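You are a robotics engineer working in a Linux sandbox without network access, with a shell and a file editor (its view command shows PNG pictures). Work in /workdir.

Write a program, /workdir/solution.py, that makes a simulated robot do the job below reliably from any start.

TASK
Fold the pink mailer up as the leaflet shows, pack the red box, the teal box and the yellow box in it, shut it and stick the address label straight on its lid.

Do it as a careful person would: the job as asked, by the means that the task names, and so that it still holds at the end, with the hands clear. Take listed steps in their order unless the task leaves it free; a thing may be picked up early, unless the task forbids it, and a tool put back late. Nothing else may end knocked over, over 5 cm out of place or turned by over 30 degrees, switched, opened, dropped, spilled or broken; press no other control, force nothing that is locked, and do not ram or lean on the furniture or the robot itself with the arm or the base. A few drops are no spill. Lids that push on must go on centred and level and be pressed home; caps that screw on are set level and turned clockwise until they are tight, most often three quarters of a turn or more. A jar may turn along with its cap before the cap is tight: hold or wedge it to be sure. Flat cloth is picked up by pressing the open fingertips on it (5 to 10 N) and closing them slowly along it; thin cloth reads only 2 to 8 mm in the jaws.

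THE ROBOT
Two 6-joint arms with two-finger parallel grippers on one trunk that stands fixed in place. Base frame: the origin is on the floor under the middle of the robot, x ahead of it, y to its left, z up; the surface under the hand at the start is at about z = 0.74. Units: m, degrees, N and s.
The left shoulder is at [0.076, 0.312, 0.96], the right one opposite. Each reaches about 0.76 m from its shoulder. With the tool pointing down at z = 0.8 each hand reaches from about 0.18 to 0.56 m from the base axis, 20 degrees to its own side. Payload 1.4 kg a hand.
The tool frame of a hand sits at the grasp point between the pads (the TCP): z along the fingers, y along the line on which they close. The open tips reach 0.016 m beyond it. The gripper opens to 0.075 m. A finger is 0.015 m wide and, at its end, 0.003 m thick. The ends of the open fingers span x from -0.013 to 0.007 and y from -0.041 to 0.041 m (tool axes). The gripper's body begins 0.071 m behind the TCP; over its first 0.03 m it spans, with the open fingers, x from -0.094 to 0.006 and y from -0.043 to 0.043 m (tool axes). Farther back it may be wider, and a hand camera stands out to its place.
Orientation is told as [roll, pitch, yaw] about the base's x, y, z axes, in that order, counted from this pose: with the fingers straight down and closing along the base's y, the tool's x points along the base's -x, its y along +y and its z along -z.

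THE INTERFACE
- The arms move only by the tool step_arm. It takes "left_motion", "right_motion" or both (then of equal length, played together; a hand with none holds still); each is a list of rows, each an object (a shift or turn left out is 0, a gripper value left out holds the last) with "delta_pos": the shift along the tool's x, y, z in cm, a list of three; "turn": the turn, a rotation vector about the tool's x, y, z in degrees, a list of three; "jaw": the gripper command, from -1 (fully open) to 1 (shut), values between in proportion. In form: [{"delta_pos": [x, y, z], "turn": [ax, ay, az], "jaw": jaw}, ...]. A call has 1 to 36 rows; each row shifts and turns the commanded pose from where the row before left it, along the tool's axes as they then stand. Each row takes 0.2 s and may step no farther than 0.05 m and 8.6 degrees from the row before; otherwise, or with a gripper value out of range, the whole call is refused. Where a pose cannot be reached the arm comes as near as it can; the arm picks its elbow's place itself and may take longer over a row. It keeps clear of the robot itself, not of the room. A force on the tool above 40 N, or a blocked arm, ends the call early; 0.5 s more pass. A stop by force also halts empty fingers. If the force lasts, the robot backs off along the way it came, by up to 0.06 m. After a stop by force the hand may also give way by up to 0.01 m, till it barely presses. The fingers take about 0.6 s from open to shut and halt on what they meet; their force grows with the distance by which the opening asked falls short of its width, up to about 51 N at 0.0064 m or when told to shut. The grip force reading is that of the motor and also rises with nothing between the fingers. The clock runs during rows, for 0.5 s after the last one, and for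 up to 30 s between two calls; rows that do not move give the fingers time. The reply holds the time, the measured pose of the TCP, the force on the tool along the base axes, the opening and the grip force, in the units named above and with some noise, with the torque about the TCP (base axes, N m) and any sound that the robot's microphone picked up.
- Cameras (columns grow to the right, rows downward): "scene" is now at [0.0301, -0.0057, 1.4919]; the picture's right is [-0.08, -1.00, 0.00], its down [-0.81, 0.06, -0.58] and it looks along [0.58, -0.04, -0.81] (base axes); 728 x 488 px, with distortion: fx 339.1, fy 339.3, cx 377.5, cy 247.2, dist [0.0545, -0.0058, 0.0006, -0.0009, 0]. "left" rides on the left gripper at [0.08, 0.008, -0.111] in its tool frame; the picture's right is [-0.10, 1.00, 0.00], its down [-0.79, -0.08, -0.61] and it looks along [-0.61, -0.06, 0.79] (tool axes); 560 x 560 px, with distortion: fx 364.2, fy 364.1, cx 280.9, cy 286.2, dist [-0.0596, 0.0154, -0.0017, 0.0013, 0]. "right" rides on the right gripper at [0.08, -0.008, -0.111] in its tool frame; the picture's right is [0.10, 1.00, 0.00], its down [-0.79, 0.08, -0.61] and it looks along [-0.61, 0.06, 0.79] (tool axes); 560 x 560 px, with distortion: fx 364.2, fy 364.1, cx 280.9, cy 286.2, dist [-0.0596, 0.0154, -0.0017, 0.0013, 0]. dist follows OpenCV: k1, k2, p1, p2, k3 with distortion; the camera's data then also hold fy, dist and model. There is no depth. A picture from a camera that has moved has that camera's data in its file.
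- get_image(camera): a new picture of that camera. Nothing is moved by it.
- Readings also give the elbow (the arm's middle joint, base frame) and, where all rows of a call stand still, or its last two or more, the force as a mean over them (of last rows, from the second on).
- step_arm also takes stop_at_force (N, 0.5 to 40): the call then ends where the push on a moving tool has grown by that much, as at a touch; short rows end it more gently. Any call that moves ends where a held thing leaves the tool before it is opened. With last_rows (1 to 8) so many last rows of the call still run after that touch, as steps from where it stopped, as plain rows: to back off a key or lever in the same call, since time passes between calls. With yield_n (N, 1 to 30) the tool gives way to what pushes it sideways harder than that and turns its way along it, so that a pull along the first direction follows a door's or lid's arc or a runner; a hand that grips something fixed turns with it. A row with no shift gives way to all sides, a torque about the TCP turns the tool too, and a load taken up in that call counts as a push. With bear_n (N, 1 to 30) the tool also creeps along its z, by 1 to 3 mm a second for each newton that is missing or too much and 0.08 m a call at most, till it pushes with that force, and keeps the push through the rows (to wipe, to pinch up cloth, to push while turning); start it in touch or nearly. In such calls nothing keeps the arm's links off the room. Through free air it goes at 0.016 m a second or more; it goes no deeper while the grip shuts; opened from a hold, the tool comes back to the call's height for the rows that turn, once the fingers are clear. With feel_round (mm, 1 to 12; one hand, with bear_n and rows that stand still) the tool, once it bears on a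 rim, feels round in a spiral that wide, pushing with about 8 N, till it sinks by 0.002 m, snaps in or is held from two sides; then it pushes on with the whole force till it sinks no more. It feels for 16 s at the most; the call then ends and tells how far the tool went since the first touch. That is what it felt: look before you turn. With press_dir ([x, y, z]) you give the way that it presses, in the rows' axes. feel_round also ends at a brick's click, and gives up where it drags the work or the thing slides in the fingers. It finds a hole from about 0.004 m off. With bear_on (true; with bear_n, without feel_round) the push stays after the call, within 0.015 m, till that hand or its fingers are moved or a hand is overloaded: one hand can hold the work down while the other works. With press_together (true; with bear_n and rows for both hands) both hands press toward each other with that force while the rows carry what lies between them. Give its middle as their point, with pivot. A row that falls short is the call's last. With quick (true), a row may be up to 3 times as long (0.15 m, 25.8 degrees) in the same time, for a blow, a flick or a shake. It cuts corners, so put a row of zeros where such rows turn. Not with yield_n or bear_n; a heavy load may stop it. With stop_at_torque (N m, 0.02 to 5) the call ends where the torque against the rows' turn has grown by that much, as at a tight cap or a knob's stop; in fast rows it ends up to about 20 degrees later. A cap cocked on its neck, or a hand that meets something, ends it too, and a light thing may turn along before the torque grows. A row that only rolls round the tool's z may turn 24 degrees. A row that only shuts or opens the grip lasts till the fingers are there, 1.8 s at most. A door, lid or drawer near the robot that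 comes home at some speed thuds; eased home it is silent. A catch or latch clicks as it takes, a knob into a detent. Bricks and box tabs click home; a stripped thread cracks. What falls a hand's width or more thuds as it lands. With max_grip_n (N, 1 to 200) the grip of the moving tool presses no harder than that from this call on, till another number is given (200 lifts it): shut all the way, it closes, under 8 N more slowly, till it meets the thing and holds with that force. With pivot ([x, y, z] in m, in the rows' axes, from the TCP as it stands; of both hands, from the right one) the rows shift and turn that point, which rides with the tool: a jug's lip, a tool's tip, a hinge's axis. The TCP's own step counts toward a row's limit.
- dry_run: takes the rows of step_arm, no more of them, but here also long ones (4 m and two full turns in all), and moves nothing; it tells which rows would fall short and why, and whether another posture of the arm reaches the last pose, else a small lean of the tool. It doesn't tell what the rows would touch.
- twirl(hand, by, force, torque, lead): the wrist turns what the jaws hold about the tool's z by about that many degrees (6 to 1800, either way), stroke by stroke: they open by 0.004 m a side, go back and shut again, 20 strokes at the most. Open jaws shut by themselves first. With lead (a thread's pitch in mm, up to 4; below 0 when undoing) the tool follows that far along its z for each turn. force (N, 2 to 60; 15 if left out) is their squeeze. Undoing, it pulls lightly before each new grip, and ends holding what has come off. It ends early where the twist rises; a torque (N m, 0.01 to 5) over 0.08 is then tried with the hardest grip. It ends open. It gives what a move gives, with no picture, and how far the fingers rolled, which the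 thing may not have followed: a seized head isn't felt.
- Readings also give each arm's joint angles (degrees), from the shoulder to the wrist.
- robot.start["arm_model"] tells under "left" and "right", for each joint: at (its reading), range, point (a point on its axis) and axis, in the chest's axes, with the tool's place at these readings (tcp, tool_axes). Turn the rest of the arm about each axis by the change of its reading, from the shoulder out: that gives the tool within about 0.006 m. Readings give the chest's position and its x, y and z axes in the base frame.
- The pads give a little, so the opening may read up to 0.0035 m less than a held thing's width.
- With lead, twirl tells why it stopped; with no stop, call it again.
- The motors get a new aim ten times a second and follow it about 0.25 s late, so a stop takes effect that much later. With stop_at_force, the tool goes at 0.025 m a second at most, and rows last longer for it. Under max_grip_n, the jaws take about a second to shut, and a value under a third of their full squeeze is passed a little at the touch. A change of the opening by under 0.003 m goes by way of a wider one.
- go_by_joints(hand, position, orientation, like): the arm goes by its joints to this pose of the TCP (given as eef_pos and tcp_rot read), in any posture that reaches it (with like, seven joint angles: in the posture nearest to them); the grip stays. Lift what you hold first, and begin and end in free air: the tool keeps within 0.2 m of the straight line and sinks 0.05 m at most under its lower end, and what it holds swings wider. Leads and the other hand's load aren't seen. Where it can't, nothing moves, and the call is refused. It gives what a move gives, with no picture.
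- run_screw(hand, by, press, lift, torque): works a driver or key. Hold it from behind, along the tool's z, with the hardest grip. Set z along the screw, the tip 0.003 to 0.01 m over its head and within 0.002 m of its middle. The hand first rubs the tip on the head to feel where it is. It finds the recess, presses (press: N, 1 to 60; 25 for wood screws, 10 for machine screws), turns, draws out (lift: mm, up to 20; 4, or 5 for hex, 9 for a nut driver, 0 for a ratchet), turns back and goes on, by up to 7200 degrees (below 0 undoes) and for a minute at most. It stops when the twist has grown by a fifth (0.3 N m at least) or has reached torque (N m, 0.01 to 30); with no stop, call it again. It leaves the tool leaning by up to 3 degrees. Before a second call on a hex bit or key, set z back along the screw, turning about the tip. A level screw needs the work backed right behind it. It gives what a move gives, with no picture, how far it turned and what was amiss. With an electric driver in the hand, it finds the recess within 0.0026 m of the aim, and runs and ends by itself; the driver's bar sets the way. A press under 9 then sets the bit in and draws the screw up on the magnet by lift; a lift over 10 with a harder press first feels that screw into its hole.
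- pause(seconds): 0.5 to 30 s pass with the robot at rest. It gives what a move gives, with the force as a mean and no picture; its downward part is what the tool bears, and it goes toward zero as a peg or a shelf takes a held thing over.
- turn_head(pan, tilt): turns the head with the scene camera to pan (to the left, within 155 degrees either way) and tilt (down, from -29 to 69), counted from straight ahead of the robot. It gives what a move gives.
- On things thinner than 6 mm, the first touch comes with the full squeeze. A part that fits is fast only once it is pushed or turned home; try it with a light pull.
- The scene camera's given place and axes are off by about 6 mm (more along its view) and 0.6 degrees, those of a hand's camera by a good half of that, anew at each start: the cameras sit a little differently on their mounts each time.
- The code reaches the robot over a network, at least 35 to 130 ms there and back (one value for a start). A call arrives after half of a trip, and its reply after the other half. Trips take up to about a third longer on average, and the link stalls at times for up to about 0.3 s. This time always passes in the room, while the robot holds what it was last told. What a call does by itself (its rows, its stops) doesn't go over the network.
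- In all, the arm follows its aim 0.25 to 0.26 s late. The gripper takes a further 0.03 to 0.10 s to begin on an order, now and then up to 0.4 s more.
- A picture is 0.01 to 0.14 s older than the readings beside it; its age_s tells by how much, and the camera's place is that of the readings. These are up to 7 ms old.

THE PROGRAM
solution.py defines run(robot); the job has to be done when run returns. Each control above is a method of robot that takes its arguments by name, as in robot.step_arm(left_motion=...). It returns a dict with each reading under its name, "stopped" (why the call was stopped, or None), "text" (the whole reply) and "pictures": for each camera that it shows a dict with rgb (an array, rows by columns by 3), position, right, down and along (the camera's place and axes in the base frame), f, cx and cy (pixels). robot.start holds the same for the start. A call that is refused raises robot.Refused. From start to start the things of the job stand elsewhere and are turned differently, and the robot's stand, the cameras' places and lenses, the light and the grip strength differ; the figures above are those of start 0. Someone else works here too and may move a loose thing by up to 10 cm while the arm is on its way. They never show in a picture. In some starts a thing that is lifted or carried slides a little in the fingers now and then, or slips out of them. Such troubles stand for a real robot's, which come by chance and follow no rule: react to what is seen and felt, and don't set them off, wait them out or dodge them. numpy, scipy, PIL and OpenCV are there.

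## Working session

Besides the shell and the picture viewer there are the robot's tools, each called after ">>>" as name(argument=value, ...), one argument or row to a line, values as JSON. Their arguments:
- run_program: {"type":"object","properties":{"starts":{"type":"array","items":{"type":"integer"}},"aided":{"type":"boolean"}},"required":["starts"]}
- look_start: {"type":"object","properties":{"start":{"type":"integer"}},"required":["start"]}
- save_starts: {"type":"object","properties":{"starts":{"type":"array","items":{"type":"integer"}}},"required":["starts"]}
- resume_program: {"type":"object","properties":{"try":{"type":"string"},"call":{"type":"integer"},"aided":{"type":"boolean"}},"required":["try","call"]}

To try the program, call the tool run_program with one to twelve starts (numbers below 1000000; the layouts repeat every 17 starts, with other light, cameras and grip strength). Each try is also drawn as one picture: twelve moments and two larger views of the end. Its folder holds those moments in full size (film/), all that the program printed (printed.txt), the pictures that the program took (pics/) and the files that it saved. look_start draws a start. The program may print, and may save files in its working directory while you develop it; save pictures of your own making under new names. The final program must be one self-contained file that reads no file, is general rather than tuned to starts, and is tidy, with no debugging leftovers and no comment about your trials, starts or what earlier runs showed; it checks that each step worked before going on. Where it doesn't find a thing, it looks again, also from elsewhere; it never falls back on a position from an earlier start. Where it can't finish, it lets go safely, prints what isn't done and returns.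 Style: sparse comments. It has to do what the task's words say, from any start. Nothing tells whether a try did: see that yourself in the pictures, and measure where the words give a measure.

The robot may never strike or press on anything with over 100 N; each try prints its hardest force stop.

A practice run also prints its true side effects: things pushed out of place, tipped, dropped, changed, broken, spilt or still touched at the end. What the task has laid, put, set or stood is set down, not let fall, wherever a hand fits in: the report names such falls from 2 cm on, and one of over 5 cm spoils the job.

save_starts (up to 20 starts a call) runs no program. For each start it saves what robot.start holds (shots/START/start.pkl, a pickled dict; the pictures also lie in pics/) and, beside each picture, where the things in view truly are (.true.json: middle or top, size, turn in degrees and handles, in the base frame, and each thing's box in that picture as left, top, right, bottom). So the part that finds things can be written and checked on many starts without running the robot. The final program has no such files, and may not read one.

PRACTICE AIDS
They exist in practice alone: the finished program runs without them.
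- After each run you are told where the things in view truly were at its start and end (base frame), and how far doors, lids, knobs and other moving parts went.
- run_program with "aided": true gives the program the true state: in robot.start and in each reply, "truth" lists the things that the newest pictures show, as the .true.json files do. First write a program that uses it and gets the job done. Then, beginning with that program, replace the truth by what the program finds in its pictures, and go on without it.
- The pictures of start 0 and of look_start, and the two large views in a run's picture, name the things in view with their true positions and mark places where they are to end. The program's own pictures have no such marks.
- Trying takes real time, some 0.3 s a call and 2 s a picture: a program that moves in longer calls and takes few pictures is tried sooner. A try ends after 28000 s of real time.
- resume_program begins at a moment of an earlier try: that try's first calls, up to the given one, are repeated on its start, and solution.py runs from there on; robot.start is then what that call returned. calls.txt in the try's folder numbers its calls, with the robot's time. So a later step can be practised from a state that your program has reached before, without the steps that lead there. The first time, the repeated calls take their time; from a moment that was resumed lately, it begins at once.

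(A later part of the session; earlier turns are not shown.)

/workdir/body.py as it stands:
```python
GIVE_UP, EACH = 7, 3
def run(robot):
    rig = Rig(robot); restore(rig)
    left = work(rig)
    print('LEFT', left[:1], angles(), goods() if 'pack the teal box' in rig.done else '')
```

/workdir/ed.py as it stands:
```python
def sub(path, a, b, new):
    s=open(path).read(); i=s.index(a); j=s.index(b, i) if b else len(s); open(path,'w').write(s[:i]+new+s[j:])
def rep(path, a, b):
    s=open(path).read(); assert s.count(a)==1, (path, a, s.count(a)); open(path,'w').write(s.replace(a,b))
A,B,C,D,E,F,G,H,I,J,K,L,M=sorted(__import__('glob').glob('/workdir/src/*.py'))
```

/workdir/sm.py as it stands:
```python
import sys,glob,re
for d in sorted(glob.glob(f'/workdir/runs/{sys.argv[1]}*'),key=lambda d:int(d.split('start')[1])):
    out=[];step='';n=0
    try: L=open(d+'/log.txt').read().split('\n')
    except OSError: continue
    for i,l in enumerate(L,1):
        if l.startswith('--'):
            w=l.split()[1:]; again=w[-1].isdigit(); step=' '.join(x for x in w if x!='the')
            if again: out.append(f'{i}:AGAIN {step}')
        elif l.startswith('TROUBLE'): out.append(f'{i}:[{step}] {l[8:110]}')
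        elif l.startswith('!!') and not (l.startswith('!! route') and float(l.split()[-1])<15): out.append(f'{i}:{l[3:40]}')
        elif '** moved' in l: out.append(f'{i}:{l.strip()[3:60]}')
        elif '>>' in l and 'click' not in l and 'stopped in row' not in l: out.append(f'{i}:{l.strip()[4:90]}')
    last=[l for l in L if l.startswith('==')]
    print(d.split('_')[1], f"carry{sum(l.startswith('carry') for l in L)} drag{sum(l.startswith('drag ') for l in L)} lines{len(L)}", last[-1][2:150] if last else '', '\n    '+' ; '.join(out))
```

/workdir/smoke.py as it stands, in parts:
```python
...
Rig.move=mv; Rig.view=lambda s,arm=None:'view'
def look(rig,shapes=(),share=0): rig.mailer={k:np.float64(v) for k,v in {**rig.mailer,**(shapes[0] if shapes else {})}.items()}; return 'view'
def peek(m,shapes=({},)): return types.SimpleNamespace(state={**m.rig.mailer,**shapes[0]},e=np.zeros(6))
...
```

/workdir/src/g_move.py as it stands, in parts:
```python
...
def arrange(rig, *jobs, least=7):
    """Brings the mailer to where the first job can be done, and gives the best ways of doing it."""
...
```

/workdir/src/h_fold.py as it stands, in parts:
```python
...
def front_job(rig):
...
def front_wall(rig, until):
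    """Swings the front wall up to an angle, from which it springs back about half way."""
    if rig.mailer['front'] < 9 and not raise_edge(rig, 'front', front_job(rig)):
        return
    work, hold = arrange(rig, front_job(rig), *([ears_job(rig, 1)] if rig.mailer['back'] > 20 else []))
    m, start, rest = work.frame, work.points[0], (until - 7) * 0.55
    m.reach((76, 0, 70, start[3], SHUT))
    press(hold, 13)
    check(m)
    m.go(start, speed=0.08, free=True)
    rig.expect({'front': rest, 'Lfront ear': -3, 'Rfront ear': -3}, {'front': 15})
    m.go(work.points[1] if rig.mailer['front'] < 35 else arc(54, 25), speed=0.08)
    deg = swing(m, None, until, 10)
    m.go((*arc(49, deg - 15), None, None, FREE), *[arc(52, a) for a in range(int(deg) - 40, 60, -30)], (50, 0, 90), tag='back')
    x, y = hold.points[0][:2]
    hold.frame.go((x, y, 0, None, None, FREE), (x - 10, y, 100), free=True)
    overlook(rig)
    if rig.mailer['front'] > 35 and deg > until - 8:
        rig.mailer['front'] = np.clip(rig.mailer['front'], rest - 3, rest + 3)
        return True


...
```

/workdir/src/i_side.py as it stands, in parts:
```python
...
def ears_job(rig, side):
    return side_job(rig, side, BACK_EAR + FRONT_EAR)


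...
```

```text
truly, at the end (base frame, m): pink mailer middle [0.417, -0.116, 0.741], turned -178.0 degrees; red box middle [0.301, 0.133, 0.759], turned 100.0 degrees; pink mailer inside top [0.417, -0.12, 0.742], turned -178.0 degrees; teal box middle [0.385, 0.148, 0.76], turned 100.0 degrees; yellow box middle [0.468, 0.164, 0.759], turned 100.0 degrees; address label middle [0.384, -0.503, 0.815], turned -126.0 degrees; label feeder middle [0.419, -0.528, 0.777], turned -126.0 degrees; purple gift board middle [0.385, 0.148, 0.745], turned 100.0 degrees; pink mailer right lid wing middle [0.313, -0.189, 0.858], turned to 0.9 degrees (shut 90.0, open 0.0); pink mailer tuck flap middle [0.419, -0.203, 0.937], turned to 2.0 degrees (shut 90.0, open 0.0); pink mailer right back ear middle [0.308, -0.187, 0.77], turned to -26.5 degrees (shut 90.0, open 0.0); yellow polishing cloth middle [0.54, 0.327, 0.757], its own corners [[0.442, 0.349, 0.741], [0.482, 0.33, 0.742], [0.617, 0.282, 0.741], [0.603, 0.412, 0.741]], 27% lying open; pink mailer lid middle [0.419, -0.186, 0.857], turned to -11.1 degrees (shut 90.0, open 0.0); pink mailer right inner wall middle [0.229, -0.121, 0.741], turned to 0.1 degrees (shut 90.0, open 0.0); pink mailer right front ear middle [0.302, -0.043, 0.763], turned to 0.0 degrees (shut 90.0, open 0.0); pink mailer back wall middle [0.419, -0.173, 0.772], turned to 88.2 degrees (shut 90.0, open 0.0)
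truly, parts that move: pink mailer left inner wall turns from 90 (shut) to 0 (open) degrees: 0 at the start, 0 to 0 on the way, 0 at the end; pink mailer left back ear turns from 90 (shut) to 0 (open) degrees: 0 at the start, -47.3 to 1.4 on the way, -26.5 at the end; pink mailer left wall top turns from 90 (shut) to 0 (open) degrees: 0 at the start, 0 to 0.2 on the way, 0.1 at the end; pink mailer front wall turns from 90 (shut) to 0 (open) degrees: 0 at the start, 0 to 99.1 on the way, 48.1 at the end; pink mailer left lid wing turns from 90 (shut) to 0 (open) degrees: 0 at the start, -0.9 to 1.1 on the way, -0.5 at the end; pink mailer back wall turns from 90 (shut) to 0 (open) degrees: -0 at the start, -0.4 to 160.6 on the way, 88.2 at the end; pink mailer left outer wall turns from 90 (shut) to 0 (open) degrees: -0 at the start, -0.4 to 0.7 on the way, 0 at the end; pink mailer left front ear turns from 90 (shut) to 0 (open) degrees: -0 at the start, -0.2 to -0 on the way, -0.2 at the end
Traceback (most recent call last):
  File "solution.py", line 2050, in run
    left = work(rig)
  File "solution.py", line 1966, in work
    if attempt(rig, act, args):
       ~~~~~~~^^^^^^^^^^^^^^^^
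  File "solution.py", line 1948, in attempt
    return act(rig, *args)
  File "solution.py", line 1251, in front_wall
    work, hold = arrange(rig, front_job(rig), *[ears_job(rig, 1)] * (rig.mailer['back'] > 20))
                                               ~~~~~~~~~~~~~~~~~~~^~~~~~~~~~~~~~~~~~~~~~~~~~~
TypeError: can't multiply sequence by non-int of type 'numpy.bool'

start 15: the program crashed; ended at 284 s after 177 calls; force stops 2, the hardest at 40 N; side effects: none; picture: runs/091_start15/film.png
truly, at the start (base frame, m): pink mailer middle [0.394, -0.113, 0.741], turned -92.0 degrees; red box middle [0.677, 0.189, 0.759], turned -104.0 degrees; pink mailer inside top [0.398, -0.113, 0.742], turned -92.0 degrees; teal box middle [0.595, 0.209, 0.76], turned -104.0 degrees; yellow box middle [0.512, 0.229, 0.759], turned -104.0 degrees; pink mailer right outer wall middle [0.39, -0.235, 0.741], turned to -0.0 degrees (shut 90.0, open 0.0); pink mailer right front ear middle [0.305, -0.223, 0.741], turned to -0.0 degrees (shut 90.0, open 0.0); pink mailer front wall middle [0.308, -0.11, 0.741], turned to 0.0 degrees (shut 90.0, open 0.0); pink mailer right wall top middle [0.388, -0.268, 0.741], turned to 0.0 degrees (shut 90.0, open 0.0); pink mailer left inner wall middle [0.402, 0.075, 0.741], turned to 0.0 degrees (shut 90.0, open 0.0); pink mailer left wall top middle [0.401, 0.042, 0.741], turned to 0.0 degrees (shut 90.0, open 0.0); pink mailer left front ear middle [0.314, 0.003, 0.741], turned to -0.0 degrees (shut 90.0, open 0.0); pink mailer right back ear middle [0.475, -0.23, 0.741], turned to 0.0 degrees (shut 90.0, open 0.0); pink mailer right inner wall middle [0.387, -0.301, 0.741], turned to 0.0 degrees (shut 90.0, open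 0.0); pink mailer back wall middle [0.481, -0.117, 0.741], turned to -0.0 degrees (shut 90.0, open 0.0); pink mailer left outer wall middle [0.399, 0.009, 0.741], turned to -0.0 degrees (shut 90.0, open 0.0)
truly, at the end (base frame, m): pink mailer middle [0.432, -0.075, 0.741], turned -160.0 degrees; red box middle [0.677, 0.189, 0.759], turned -104.0 degrees; pink mailer inside top [0.433, -0.079, 0.742], turned -160.0 degrees; teal box middle [0.595, 0.209, 0.76], turned -104.0 degrees; yellow box middle [0.512, 0.229, 0.759], turned -104.0 degrees; address label middle [0.43, -0.518, 0.815], turned -83.0 degrees; label feeder middle [0.472, -0.513, 0.777], turned -83.0 degrees; pink mailer right lid wing middle [0.357, -0.18, 0.857], turned to 0.3 degrees (shut 90.0, open 0.0); pink mailer right back ear middle [0.349, -0.175, 0.77], turned to -17.6 degrees (shut 90.0, open 0.0); pink mailer tuck flap middle [0.463, -0.161, 0.937], turned to 0.7 degrees (shut 90.0, open 0.0); pink mailer right inner wall middle [0.255, -0.139, 0.741], turned to 0.1 degrees (shut 90.0, open 0.0); yellow polishing cloth middle [0.59, 0.377, 0.757], its own corners [[0.492, 0.399, 0.741], [0.532, 0.38, 0.742], [0.667, 0.332, 0.741], [0.653, 0.462, 0.741]], 27% lying open; pink mailer right wall top middle [0.286, -0.128, 0.741], turned to -0.1 degrees (shut 90.0, open 0.0); pink mailer lid middle [0.456, -0.143, 0.856], turned to -10.0 degrees (shut 90.0, open 0.0); pink mailer front wall middle [0.407, -0.007, 0.767], turned to 57.4 degrees (shut 90.0, open 0.0); pink mailer right front ear middle [0.301, -0.046, 0.766], turned to 0.2 degrees (shut 90.0, open 0.0)
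truly, parts that move: pink mailer right outer wall turns from 90 (shut) to 0 (open) degrees: -0 at the start, -0 to 0.5 on the way, 0 at the end; pink mailer right front ear turns from 90 (shut) to 0 (open) degrees: -0 at the start, -0 to 0.2 on the way, 0.2 at the end; pink mailer front wall turns from 90 (shut) to 0 (open) degrees: 0 at the start, 0 to 116.2 on the way, 57.4 at the end; pink mailer right wall top turns from 90 (shut) to 0 (open) degrees: 0 at the start, -0.2 to 0 on the way, -0.1 at the end; pink mailer left inner wall turns from 90 (shut) to 0 (open) degrees: 0 at the start, 0 to 0.2 on the way, 0.1 at the end; pink mailer left wall top turns from 90 (shut) to 0 (open) degrees: 0 at the start, -0.2 to 0 on the way, -0.1 at the end; pink mailer left front ear turns from 90 (shut) to 0 (open) degrees: -0 at the start, -0 to -0 on the way, 0 at the end; pink mailer right back ear turns from 90 (shut) to 0 (open) degrees: 0 at the start, -36.9 to 0.5 on the way, -17.6 at the end
Traceback (most recent call last):
  File "solution.py", line 2050, in run
    left = work(rig)
  File "solution.py", line 1966, in work
    if attempt(rig, act, args):
       ~~~~~~~^^^^^^^^^^^^^^^^
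  File "solution.py", line 1948, in attempt
    return act(rig, *args)
  File "solution.py", line 1251, in front_wall
    work, hold = arrange(rig, front_job(rig), *[ears_job(rig, 1)] * (rig.mailer['back'] > 20))
                                               ~~~~~~~~~~~~~~~~~~~^~~~~~~~~~~~~~~~~~~~~~~~~~~
TypeError: can't multiply sequence by non-int of type 'numpy.bool'
```

```bash
cd /workdir; python3 - <<'E'
from ed import *
rep(H, "    work, hold = arrange(rig, front_job(rig), *[ears_job(rig, 1)] * (rig.mailer['back'] > 20))\n", "    work, hold = arrange(rig, front_job(rig), *([ears_job(rig, 1)] if rig.mailer['back'] > 20 else []))\n")
rep('smoke.py', "rig.mailer={**rig.mailer,**(shapes[0] if shapes else {})}; return 'view'", "rig.mailer={k:np.float64(v) for k,v in {**rig.mailer,**(shapes[0] if shapes else {})}.items()}; return 'view'")
E
python3 sm.py 091 | cut -c1-520; grep -h pinch runs/091*/log.txt | awk '{printf "%s/%.0f/%.0f/%s ", $2,$3,$4,$NF}'
```

```text
start0 carry1 drag1 lines78  fold the back wall: call 143 t 211.4 view 44 M428,37,-69 FW56 LID-3 TF2  
    
start1 carry6 drag1 lines108  fold the back wall: call 182 t 277.1 view 54 M434,-103,-88 BW89 LID-9 RBE-28  
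    104:room right -2 None
start2 carry10 drag2 lines147  fold the back wall: call 232 t 342.9 view 67 M435,146,-88 FW42 TF-16  
    107:[fold back wall] the mailer could not be brought within reach M444,65,-71 FW54 ; 110:AGAIN fold back wall 1 ; 125:room left -1 None
start3 carry5 drag4 lines137  fold the back wall: call 211 t 337.7 view 60 M462,-116,-89 LID-7 RBE-15 TF2  
    37:room right -6 None ; 38:room left -24 None ; 39:"left hand out of reach, approached as far as the arm can: row 24 (row 24: the arm can ; 41:room left -7 None ; 42:room left -13 press ; 45:room right -17 None ; 47:[raise front wall] stopped in row 2 (right hand): the force on the tool passed its limit at 40 N (the readings are from a ; 48:room left -5 None ; 49:room right -22 None ; 52:AGAIN raise front wall 1 ; 59:room left -17 None ; 118:room right 0 behind
start4 carry28 drag2 lines232  fold the back wall (not yet): call 329 t 522.6 view 98 M419,31,-78 FW52  
    15:moved red box [0 -11 0] ; 16:moved teal box [1 -7 0] ; 18:moved purple gift board [1 -7 0] ; 90:[fold back wall] the mailer could not be brought within reach M434,13,-69 FW52 ; 93:AGAIN fold back wall 1 ; 136:[fold back wall 1] the mailer could not be brought within reach M434,15,-70 FW52 ; 139:AGAIN fold back wall 2 ; 182:[fold back wall 2] the mailer could not be brought within reach M436,9,-68 FW52 ; 185:AGAIN fold back wall 3 ; 228:[fold back wall 3] the mailer could not be brought within reach M419,31,-
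start5 carry8 drag0 lines115  fold the back wall: call 191 t 292.7 view 56 M425,-60,-89 FW53 LID-14 RBE-33  
    
start6 carry1 drag2 lines88  fold the back wall: call 158 t 233.1 view 47 M428,-66,-89 FW52 LID-14 RBE-35  
    4:room left 1 None
start7 carry1 drag2 lines89  fold the back wall: call 161 t 241.7 view 47 M412,-127,-91 BW89 LID-14 RBE-33  
    
start8 carry4 drag1 lines107  fold the back wall: call 184 t 277.9 view 52 M419,-67,-70 FW48 LID-12 RBE-15 TF3  
    
start10 carry5 drag0 lines123  fold the back wall: call 173 t 271.1 view 51 M408,-103,83 FW47 LBE-6 LID-5 TF4  
    34:moved red box [4 6 0] ; 35:moved teal box [3 3 0] ; 37:moved red box [-102 -91 0] ; 38:moved teal box [-73 -50 0] ; 39:moved yellow box [-44 -9 -1] ; 41:moved purple gift board [-70 -47 0] ; 46:moved red box [4 3 0] ; 48:moved red box [-16 -17 0] ; 49:moved teal box [-7 -10 0] ; 50:moved yellow box [-1 -6 0] ; 52:moved purple gift board [-7 -10 0] ; 57:moved red box [5 6 0] ; 58:moved teal box [3 4 0] ; 60:moved red box [-5 -5 0] ; 61:moved teal box [-4 -3 0] ; 68:moved red box [92 77 -2] ; 69:moved teal box
start13 carry2 drag1 lines85  fold the back wall: call 151 t 230.0 view 46 M417,-116,-88 BW88 LID-11 RBE-26 TF2  
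    81:room right -2 None
start15 carry1 drag1 lines97  fold the back wall: call 177 t 283.5 view 49 M432,-75,-70 FW57 LID-10 RBE-18  
    
0.7/5/-4/FW18 0.7/9/-3/TF22 0.7/8/-6/FW16 0.7/-2/-2/TF16 0.7/4/-9/FW13 0.7/4/-15/TF4 1.4/4/-3/TF19 0.7/6/-9/FW12 0.7/4/-6/TF18 0.7/7/-16/-15.5 1.4/-20/-20/-20 0.2/7/-15/FW9 0.9/-20/-20/FW9 -0.3/5/-3/FW22 0.7/2/-14/TF5 1.4/3/-3/TF21 0.7/6/-14/FW12 0.7/-4/-15/-14.7 -0.5/10/2/TF20 0.7/6/-13/FW13 0.7/5/-3/TF14 0.7/5/-16/FW9 1.4/6/-4/FW23 0.7/6/-12/FW14 0.7/1/-3/TF17 0.7/7/-13/FW9 1.4/3/-4/FW22 0.7/7/-5/TF15 0.7/-20/-20/-20 -0.5/7/-15/-14.7 0.2/7/-2/FW18 0.7/-1/-14/TF13 0.7/11/-12/-11.7 1.4/6/-3/FW18 0.7/10/-13/TF5 1.4/5/-3/TF20 
```

```bash
cd /workdir; wc -l src/*.py body.py dbg.py; cat src/f_plan.py src/g_move.py
```

```text
  181 src/a_kin.py
   82 src/b_model.py
  174 src/c_vis.py
  191 src/d_rig.py
   75 src/e_cal.py
  244 src/f_plan.py
  200 src/g_move.py
  179 src/h_fold.py
  160 src/i_side.py
  197 src/j_pack.py
  108 src/k_shut.py
  129 src/l_label.py
   59 src/m_run.py
    5 body.py
   67 dbg.py
 2051 total


class Table:
    """What stands round the mailer: the table's near edge, and the distance to low, middling and tall things."""

    def __init__(self, near, things):
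        self.near = near
        things = [*things, (0.125, GRID[..., 0] < 0.17)]
        self.maps = [(height, cv2.distanceTransform((~mask).astype(np.uint8), cv2.DIST_L2, 5) * CELL) for height, mask in things]

    def clearance(self, P, skip=0):
        i, j = (np.clip((P[..., k] - GRID[0, 0, k]) / CELL + 0.5, 0, GRID.shape[k] - 1).astype(int) for k in (0, 1))
        z = P[..., 2] - TABLE
        return np.min([np.maximum(away[i, j], z - height) for height, away in self.maps[skip:]], 0)


def morph(mask, how, size):
    return cv2.morphologyEx(mask.astype(np.uint8), how, np.ones((size, size), np.uint8)) > 0


def survey(view, state):
    """Coloured things are low, dark ones middling (the label juts out from one), and printed ones at the back tall."""
    uv = view.project(GRID)
    mailer = morph(view.fill(outlines(state)), cv2.MORPH_DILATE, 13).astype(np.uint8)
    seen = view.open_at(uv) & (view.sample(mailer, uv) == 0)
    colour = cv2.GaussianBlur(view.sample(view.log, uv), (0, 0), 0.7) - table_colour(view)
    r, g, b = np.moveaxis(colour, -1, 0)
    x = GRID[..., 0]
    strip = (x[:, 0] > 0.15) & (x[:, 0] < 0.33), abs(GRID[0, :, 1] + 0.1) < 0.3
    step = np.where(seen[2:] & seen[:-2], g[2:] - g[:-2], 0)[strip[0][1:-1]][:, strip[1]]
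    edges = np.flatnonzero((step > 0.15).mean(1) > 0.2)
    near = x[strip[0], 0][edges.max()] if len(edges) else 0.19
    seen &= x > near + 0.012
    low = morph(seen & ((np.ptp(colour, axis=-1) > 0.24) | (r + b - 2 * g > 0.13) & (g < -0.5)), cv2.MORPH_OPEN, 3)
    low = morph(low, cv2.MORPH_CLOSE, 7)
    dark = morph(seen & (g < -0.62) & ~low, cv2.MORPH_OPEN, 5)
    lines = view.sample(cv2.morphologyEx(view.log[..., 1], cv2.MORPH_BLACKHAT, np.ones((5, 5), np.uint8)), uv) > 0.07
    lines = morph(lines & seen & (x > 0.6) & ~morph(low | dark, cv2.MORPH_DILATE, 9), cv2.MORPH_CLOSE, 15)
    return Table(near, [(0.04, low), (0.08, dark | np.roll(dark, -6, 0)), (0.3, morph(morph(lines, cv2.MORPH_OPEN, 3), cv2.MORPH_DILATE, 7))])


LATTICE = np.arange(0.26, 0.55, 0.015), np.arange(-0.36, 0.17, 0.02), np.arange(-180, 180, 10)
PLACES = corners(*LATTICE)
BENCH = (abs(PLACES - [0.38, -0.1, 0]) < [0.095, 0.225, 125]).all(1)


def place_of(state):
    return np.array([state['x'], state['y'], state['a']])


def spread(P, places):
    """Points of the mailer's frame at each of the places (x, y, a)."""
    Q = Rot.from_euler('z', places[:, 2:], degrees=True).as_matrix()
    return P @ Q.transpose(0, 2, 1) + (places * [1, 1, 0])[:, None], Q


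def apart(a, b):
    """How far places lie from each other, a degree counting for 2 mm."""
    return np.hypot(norm((a - b)[..., :2]), wrap((a - b)[..., 2]) / 500)


def standing(rig, places):
    """The mm to spare round the mailer at these places, and a measure of how crowded it is there."""
    gaps = rig.table.clearance(spread(rim({**rig.mailer, **HOME})[0][::3], places)[0]) * 1000
    ledge = (spread(corners((-0.056, 0.056), (-0.09, 0.09), (0,)), places)[0][..., 0].min(1) - rig.table.near + 0.01) * 1000
    return np.minimum(gaps.min(1), ledge), (np.maximum(1 - gaps / 22, 0) ** 2).sum(1) * 4 + np.maximum(5 - ledge, 0) / 3


def leeway(rig, arm, tips, axes, skip=0):
    """The margin of poses of a hand to the arm's limits, the robot's trunk and the things on the table; 10 is ample."""
    margin = arm.room(tips, axes)
    ok = margin > 0
    C, tips = balls(arm.side, tips[ok], axes[ok]), tips[ok]
    ledge = np.where(tips[:, 2] < TABLE + 0.003, tips[:, 0] - rig.table.near - 0.02, 1)
    free = np.min([(rig.table.clearance(C, skip) - RADII).min(-1), off_trunk(C) - 0.012, ledge], 0)
    margin[ok] = np.minimum(margin[ok], 700 * free)
    return margin


class Way:
    """A path for one hand. Along its first `alone` points the other hand is not near."""

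    def __init__(self, frame, points, alone=0):
        self.frame, self.points, self.arm, self.alone = frame, points, frame.arm, alone
        self.tips, self.axes = [], []
        for p, R, *_ in frame.path(points, HOME):
            self.tips.append(p)
            self.axes.append(self.axes[-1] if R is None else R)
        self.tips, self.axes = np.array(self.tips), np.array(self.axes)
        self.wrists = (self.tips - self.axes @ (WRIST + TIP))[alone:]

    def poses(self, places, which=slice(None)):
        tips, Q = spread(self.tips[which], places)
        return tips, Q[:, None] @ self.axes[which]

    def margin(self, places, skip=0):
        margin = self.arm.room(*self.poses(places)).min(1)
        ok = margin > 0
        if ok.any():
            margin[ok] = leeway(self.frame.rig, self.arm, *self.poses(places[ok]), skip).min(1)
        return margin


FACES = [ConvexHull(P).equations for P in hand_parts(0)]


def keeps_off(way, k, state, names):
    """Whether the hand at a point of its way keeps off these panels."""
    P = (surface({**state, **HOME}, names) - way.tips[k]) @ way.axes[k] + TIP
    return min((P @ faces[:, :3].T + faces[:, 3]).max(1).min() for faces in FACES) > 0.005


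def spares(way):
    state = {**way.frame.rig.mailer, 'front': 90}
    return keeps_off(way, 1, state, [name for name in NAMES[2:] if 'front' not in name or state[name] > 20])


def grasps(m, hands, places, after=lambda point: []):
    """For each hand, the way to the first of the places (v, z) on the front wall where it fits."""
    slant = np.cos(np.radians(np.clip(m.rig.mailer['front'] - 20 * m.rig.tries, 40, 90)))
    options = [[Way(m, [(-58 - 34 * slant, v, 100, hand, 0.048 + 0.025 * slant), (-58, v, z, hand), *after((-58, v, z, hand))]) for v, z in places] for hand in hands]
    return [way for ways in options for way in islice(filter(spares, ways), 1)]


def margins(job, places):
    """job: ways for the working hand, then (if any) for the holding hand. Gives the margin of each pair at each place."""
    work = np.array([way.margin(places) for way in job[0]]).T[:, :, None]
    if len(job) == 1:
        return work
    score = np.minimum(work, np.array([way.margin(places) for way in job[1]]).T[:, None])
    left = unit(90 - places[:, 2])
    for (i, a), (j, b) in product(enumerate(job[0]), enumerate(job[1])):
        spans = a.wrists[:, None] - b.wrists
        crossed = (left @ spans.reshape(-1, 3).T * a.arm.side).min(1) + 0.05
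        score[:, i, j] = np.minimum(score[:, i, j], crossed * 500) if a.arm is not b.arm else -99
        ok = score[:, i, j] > 0
        if ok.any():
            nearest = np.unravel_index(np.argsort(norm(spans), None)[:8:2], spans.shape[:2])
            A, B = (balls(way.arm.side, *way.poses(places[ok], k + way.alone)) for way, k in zip((a, b), nearest))
            score[ok, i, j] = np.minimum(score[ok, i, j], (between(A, B, -3).min(1) - 0.015) * 800)
    return score


def slides(rig, toll):
    """For each of the places, how hard it is to slide the mailer there, and the place before it on the way."""
    index = np.arange(len(PLACES)).reshape([len(axis) for axis in LATTICE])
    a, b = np.hstack([[index.ravel(), np.roll(index, step, (0, 1, 2)).ravel()] for step in product((-1, 0, 1), repeat=3) if any(step)])
    length = apart(PLACES[a], PLACES[b])
    graph = coo_matrix((length * (toll[a] + toll[b]) / 2 + 1000 * (length > 0.05), (a, b)))
    return dijkstra(graph, indices=apart(PLACES, place_of(rig.mailer)).argmin(), return_predecessors=True)


def best_path(rig, jobs, spots):
    """Places from here to one that suits the first job and, as far as may be, those after it, and that is easy to get to."""
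    spare, crowding = standing(rig, PLACES)
    P = spread(spots, PLACES)[0]
    far = np.array([(norm((P - shoulder(side))[..., :2]) + (P[..., 0] < 0.27)).min(1) for side in SIDES])
    awkward = far.max(0) > 0.52 if len(spots) > 1 else (far.min(0) > 0.47) | (abs(PLACES[:, 2]) > 130)
    cost, before = slides(rig, 1 + crowding + 6 * awkward)
    k = np.flatnonzero(BENCH & (spare > 8))
    if not len(k):
        raise Trouble('there is no room to work on the mailer')
    margin = margins(jobs[0], PLACES[k]).max((1, 2))
    ok = margin >= min(margin.max() - 2, 4)
    k, score = k[ok], np.interp(margin[ok], [0, 7, 14], [0, 16, 22])
    for job in jobs[1:]:
        score = score + 0.5 * np.clip(margins(job, PLACES[k]).max((1, 2)), 0, 10)
    nodes = [k[np.argmax(score + 0.1 * np.minimum(spare[k], 25) - 22 * cost[k] + rig.whim(len(k)))]]
    while before[nodes[-1]] >= 0:
        nodes.append(before[nodes[-1]])
    path = np.array([place_of(rig.mailer), *PLACES[nodes[-2::-1] or nodes]])
    path[:, 2] = np.unwrap(path[:, 2], period=360)
    for _ in range(2):
        path[1:-1] = (path[:-2] + 2 * path[1:-1] + path[2:]) / 4
    s = np.r_[0, np.cumsum(apart(path[1:], path[:-1]) + 1e-6)]
    return np.array([np.interp(np.linspace(0, s[-1], 25), s, column) for column in path.T]).T


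def route(rig, arm, goal, R, width):
    """The shortest of some paths for the tip that keeps the hand clear of the mailer, the things and the other hand."""
    other = rig.other(arm)
    arm.point = other.point = TIP
    start, R0 = arm.aim()
    card, by = cKDTree(surface(rig.mailer)), turn_of(R0.T @ R)
    rolls = solve(arm.side, np.array([start, goal]), np.array([R0, R]))[0][:, 5]
    if abs(by[2] + arm.side * (rolls[1] - rolls[0])) > 180:
        by = by * (1 - 360 / norm(by))
    radii = RADII + np.r_[np.zeros(len(RADII) - 3), width / 2, width / 2, max(width / 2, arm.load + 0.005)]
    others = balls(other.side, *other.aim())
    middle = np.array([rig.mailer['x'], rig.mailer['y'], TABLE])
    up = lambda p, z: np.array([*p[:2], max(p[2], TABLE + z)])
    vias = [[]] + [[up(start, z), up(goal, z)] for z in (0.09, 0.15, 0.2, 0.27)]
    for via in (middle + r * unit(a) + z * Z for a in range(0, 360, 30) for r, z in ((0.14, 0.12), (0.23, 0.15))):
        vias += [[via], [up(start, 0.11), via, up(goal, 0.11)]]
    best = (np.inf,)
    for via in vias:
        points = np.array([start, *via, goal])
        s = np.r_[0, np.cumsum(norm(np.diff(points, axis=0)) + 1e-4)]
        if s[-1] > best[0]:
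            continue
        t = np.linspace(0, s[-1], 30)
        tips = np.array([np.interp(t, s, p) for p in points.T]).T
        axes = R0 @ Rot.from_rotvec(t[:, None] / s[-1] * by, degrees=True).as_matrix()
        C = balls(arm.side, tips, axes)
        free = (np.min([card.query(C)[0], rig.table.clearance(C), C[..., 2] - TABLE], 0) - radii).min(1)
        free = np.min([free, between(C, others) - 0.015, off_trunk(C)], 0)
        need = np.minimum(0.025, np.minimum(free[0] + 0.25 * t, free[-1] + 0.25 * t[::-1]))
        cost = s[-1] + 40 * (need - free).max() + 0.05 * max(0, 3 - arm.room(tips, axes)[1:-1].min())
        if cost < best[0]:
            best = (cost, points, s, (need - free).max()); k = (need - free).argmax(); F = np.array([card.query(C[k])[0], rig.table.clearance(C[k]), C[k, :, 2] - TABLE]) - radii; dbg = (k, len(via), np.array(np.unravel_index(F.argmin(), F.shape)), F.min() * 1000, free[k] * 1000, free[0] * 1000, free[-1] * 1000)
    _, points, s, lack = best
    if lack > 0.01: note('!! route', arm.name, *dbg, lack * 1000)
    stops = np.union1d(s[1:], [s[-1] / 2] if norm(by) > 150 else [])
    return [(np.array([np.interp(k, s, p) for p in points.T]), R0 @ turn(by, k / s[-1])) for k in stops]


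def travel(rig, goals):
    """goals: arm -> (place of the tip, axes, opening), the last two None if they stay."""
    paths = {}
    for arm, (p, R, opening, *_) in goals.items():
        opening = arm.opening if opening is None else opening
        first, *rest = route(rig, arm, p, arm.aim()[1] if R is None else R, max(opening, arm.width))
        paths[arm] = [(*first, opening, 0 * Z), *rest]
    rig.move(paths, speed=0.2, spin=38, free=True)


def park(rig, *arms):
    homes = {rig.left: (np.array([0.23, 0.33, 0.96]), tool(0), None), rig.right: (np.array([0.2, -0.47, 0.96]), tool(-25), None)}
    goals = {arm: homes[arm] for arm in arms if norm(arm.aim()[0] - homes[arm][0]) > 0.02}
    if goals:
        travel(rig, goals)


def withdraw(rig):
    """Lets go of the card and draws both hands back from where they are."""
    for arm in rig.arms:
        p, R = arm.pose()
        loose = (p, R, None if arm.load else min(arm.width + 0.012, OPEN), 0 * Z)
        if p[2] < TABLE + 0.2:
            with suppress(Stop):
                rig.move({arm: [loose, loose, loose, (p - 0.04 * R @ Z + 0.04 * Z,)]}, speed=0.06, free=True, max_grip_n=200)
    for arm in rig.arms * 2:
        with suppress(Stop):
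            park(rig, arm)


FREE = (0, 0, 0)


def estimate(view, state, loose, shapes):
    """The best fit to a scene picture of any of the shapes, near the mailer's last place or else farther off."""
    votes, fits = pinkness(view), []
    for wide in (False, True):
        for k, shape in enumerate(shapes or [{}]):
            free = {**dict.fromkeys(loose, 3), **dict.fromkeys(shape, 7)}
            guess = {**state, **shape}
            if wide:
                guess = locate(view, guess, guess['a'] + np.arange(-60, 61, 5), 0.2)
            for _ in range(2):
                fit = Fit(view, unfold(view, guess, free), {**FLAT, **free}, (0.0005, 0.05), (10, 6, 4, 4))
                guess = {**guess, **{k: fit.state[k] for k in FLAT}}
                fits.append((votes[view.fill(outlines(fit.state)) > 0].sum() * fit.share ** 0.25 * (0.99 if k else 1), fit))
        best = max(fits, key=lambda f: f[0])[1]
        if best.share > 0.88:
            break
    return best


def look(rig, shapes=(), share=0.7):
    """Updates the mailer's place and the creases that the shapes name. Gives the picture if it agreed."""
    view = rig.view()
    fit = estimate(view, rig.mailer, rig.loose, shapes)
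    note('   look', rig.nview, 's', np.array([(fit.state[k] - rig.mailer[k]) * (1000 if k in 'xy' else 1) for k in 'xya']), *[f'{short(k)}{fit.state.get(k, 0):.0f}' for k in sorted(fit.keys[3:])], fit.count, fit.share, '|', mtruth(), angles() if shapes else '')
    if fit.count < 60 or fit.share < share - 0.15 * (fit.count > 180):
        return None
    named = set(FLAT).union(*shapes, [name for name in rig.loose if 'ear' in name])
    rig.mailer = {**rig.mailer, **{name: fit.state[name] for name in named}}
    return view


def peek(m, shapes=({},)):
    """The best fit of any of the shapes to a picture from a frame's hand, if it agrees."""
    rig, view = m.rig, m.rig.view(m.arm)
    fits = [Fit(view, {**rig.mailer, **shape}, {**FLAT, **dict.fromkeys(rig.loose, 3), **dict.fromkeys(shape, 7)}, (0.004, 0.4)) for shape in shapes]
    fit = max(fits, key=lambda fit: fit.share * fit.count ** 0.5)
    note('   peek', rig.nview, m.arm.name[0], np.array([(fit.state[k] - rig.mailer[k]) * (1000 if k in 'xy' else 1) for k in 'xya']), 'e', fit.e * [1000, 1000, 1000, 1, 1, 1], *[f'{short(k)}{fit.state[k]:.0f}' for k in shapes[0]], fit.count, fit.share, '|', mtruth())
    return fit if fit.count >= 25 and fit.share >= 0.66 and apart(place_of(fit.state), place_of(rig.mailer)) < 0.024 else None


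def sight(m, shapes=({},)):
    """Sets a frame to what its hand's camera sees, so that the arm's errors drop out."""
    fit = peek(m, shapes)
    if fit:
        m.thing = dict(zip('xyza', np.insert(place_of(fit.state), 2, 0) - fit.e[[0, 1, 2, 5]]))
    return fit


def verify(rig):
    """Tells whether the head's camera sees the mailer, which must be where it was."""
    before = place_of(rig.mailer)
    seen = look(rig, share=0.6)
    if apart(place_of(rig.mailer), before) > 0.02:
        raise Trouble('the mailer has moved')
    return seen


def check(m):
    """A last look before a hand goes in."""
    if not sight(m):
        if not verify(m.rig) and m.rig.tries < 2:
            raise Trouble('the mailer cannot be seen')
        m.thing = m.rig.mailer


def overlook(rig):
    park(rig, *rig.arms)
    shapes = list(rig.shapes)
    for share in (0.7, 0.65, 0.55):
        view = look(rig, shapes, share)
        if view:
            rig.table, rig.shapes = survey(view, rig.mailer), ()
            return view
        shapes = [{**{name: rig.mailer[name] for name in rig.loose}, **shape} for shape in [*rig.shapes, {}]]
    raise Hopeless('the mailer is out of sight or out of shape')


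def reaching(arm, tip):
    """A hand that leans towards its shoulder as far as it must to get there."""
    out = tip - shoulder(arm.side)
    lean = -unit(bearing(out)) * np.interp(norm(out[:2]), [0.3, 0.42, 0.5, 0.58, 0.65], [0, 8, 18, 33, 48])
    return tool(np.clip(bearing(out), -25, 25), *lean[:2])


LID = 62.5
ON_BLANK = np.vstack([corners((-25, 25), (-175, -122, -60, 0, 60, 122, 175), (0,)), corners((87, 145, 195), (-50, 0, 50), (0,))]) / 1000
ON_FRONT = np.array([-0.058 * X])
ON_LID = corners((-36, 0, 38), (-69, 69), (LID,)) / 1000


def drag(rig, path, spots):
    """Slides the mailer under two fingertips, as far along the path as one hold reaches."""
    if any(arm.load for arm in rig.arms):
        raise Trouble('no hand is free to slide the mailer')
    P = spread(spots + TABLE * Z, path)[0]
    R = [np.array([[reaching(arm, p) for p in row] for row in P]) for arm in rig.arms]
    far = [norm((P - shoulder(arm.side))[..., :2]) for arm in rig.arms]
    ok = [(leeway(rig, arm, P, axes) > 6) & (r < 0.56) for arm, axes, r in zip(rig.arms, R, far)]
    A, B = (balls(arm.side, P, axes) for arm, axes in zip(rig.arms, R))
    span = norm(spots[:, None] - spots)
    clear = (between(A[:, :, None], B[:, None]) > 0.04) & (A[:, :, None, 4, 1] - B[:, None, :, 4, 1] > 0.1)
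    good = np.cumprod(ok[0][:, :, None] & ok[1][:, None] & clear & (span > 0.135), axis=0)
    strain = (good * (np.maximum(far[0] - 0.44, 0)[:, :, None] + np.maximum(far[1] - 0.44, 0)[:, None])).max(0)
    pair = np.unravel_index(np.argmax(good.sum(0) * span - 5 * strain), span.shape)
    n = good[:, pair[0], pair[1]].sum()
    note('drag', spots[pair[0]] * 1000, spots[pair[1]] * 1000, n)
    if n < 2:
        raise Trouble('the hands cannot slide the mailer')
    tracks = {arm: (P[:n, i], axes[:n, i]) for arm, axes, i in zip(rig.arms, R, pair)}
    travel(rig, {arm: (p[0] + 0.08 * Z, axes[0], SHUT) for arm, (p, axes) in tracks.items()})
    verify(rig)
    rig.move({arm: [(p[0] + 0.012 * Z,)] for arm, (p, axes) in tracks.items()}, free=True)
    rig.move({arm: [(p[0],), (None, None, None, -6 * Z)] for arm, (p, axes) in tracks.items()}, speed=0.05)
    every = int(np.clip(0.015 / max(norm(np.diff(p, axis=0)).max() for p, axes in tracks.values()), 1, n - 1))
    paths = {}
    for arm, (p, axes) in tracks.items():
        way = np.gradient(p, axis=0)
        push = 3 * way / (norm(way)[:, None] + 1e-6) - 6 * Z
        paths[arm] = [(None, None, None, push[0])] + [(p[k], axes[k], None, push[k]) for k in (*range(every, n - 1, every), n - 1)]
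    rig.move(paths, speed=0.2, tag='dragged')
    rig.move({arm: [(None, None, None, -2 * Z), (arm.pose()[0] + 0.07 * Z, None, None, 0 * Z)] for arm in rig.arms})
    rig.mailer = {**rig.mailer, **dict(zip('xya', path[n * 2 // 3]))}


def clamp(m, point):
    """Shuts the fingers on card."""
    m.go((*point[:3], None, SHUT), wait=3, tag='clamp')
    if not 0.0006 < m.arm.width < 0.006:
        raise Trouble('the fingers missed the card')


def take(hold):
    m, (above, low) = hold.frame, hold.points[:2]
    m.reach(above)
    check(m)
    m.go((*above[:2], 60), (*above[:2], low[2]), speed=0.08, free=True)
    clamp(m, low)


def let_go(hold):
    above, low = hold.points[:2]
    hold.frame.go((*low, 0.04, FREE), low, low, above)


PLACES_ON_FRONT = [(-55, 32), (-45, 32), (-45, 40), (-35, 32), (-35, 40), (-22, 32), (-22, 41)]


def carry(rig, path):
    """Grips the standing front wall and leads the mailer along the path, as far as one grip reaches."""
    hands = [(heading, 0, lean) for heading in (90, -90) for lean in (-25, -10, 0, 15, 30)]
    ways = [way for arm in rig.arms if not arm.load for flip in (1, -1) for way in grasps(Frame(rig, arm, flip=flip), hands, PLACES_ON_FRONT[1:])]
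    spare = np.minimum.accumulate(np.array([way.margin(path) for way in ways]), axis=1)
    counts = (spare > 4).sum(1)
    k = np.argmax([n + min(row[n - 1], 15) / 20 - abs(way.points[0][3][2]) / 200 for n, row, way in zip(counts, spare, ways)] + rig.whim(len(ways)) / 10)
    hold, n = ways[k], counts[k]
    note('carry', hold.arm.name, hold.frame.flip, hold.points[1], n)
    if n < 3:
        raise Trouble('no hand can take the mailer by its front wall')
    take(hold)
    x, y, z, hand = hold.points[1]
    m, path = hold.frame, path[:n]
    off = place_of(m.thing) - path[0]
    off[2] = wrap(off[2])
    things = [{**m.thing, **dict(zip('xya', place))} for place in path + np.linspace(off, 0, n)]
    poses = [m.path([(x, y, z + 2, hand)], thing)[0] for thing in things]
    every = max(1, int(1 / max(norm(poses[1][0] - poses[0][0]) / 0.025, abs(path[1, 2] - path[0, 2]) / 6, 0.1)))
    rig.move({hold.arm: poses[every:-1:every] + poses[-1:]}, tag='led')
    rig.mailer, m.thing = {**rig.mailer, **dict(zip('xya', path[-1]))}, things[-1]
    let_go(hold)


def covered(rig):
    return rig.mailer['back'] + rig.mailer['lid'] > 118


def arrange(rig, *jobs, least=7):
    """Brings the mailer to where the first job can be done, and gives the best ways of doing it."""
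    path = None
    for attempt in range(7):
        here = place_of(rig.mailer)
        score = margins(jobs[0], here[None])[0]
        there = path is not None and apart(path[-1], here) < 0.013
        if score.max() > max(least + min(rig.tries, 2) - attempt, 0) or there and score.max() > 0:
            best = np.unravel_index(np.argmax(np.minimum(score, 15) + score / 100 + rig.whim(*score.shape)), score.shape)
            note('   ways', *best, score[best])
            return [ways[k] for ways, k in zip(jobs[0], best)]
        spots = ON_LID if covered(rig) else ON_FRONT if rig.mailer['front'] > 35 else ON_BLANK
        path = best_path(rig, jobs, spots)
        note('goal', path[-1] * [1000, 1000, 1], score.max(), margins(jobs[0], path[-1:]).max(), standing(rig, path)[0].min())
        if spots is ON_FRONT:
            carry(rig, path)
        else:
            drag(rig, path, spots)
        overlook(rig)
    raise Trouble('the mailer could not be brought within reach')
```

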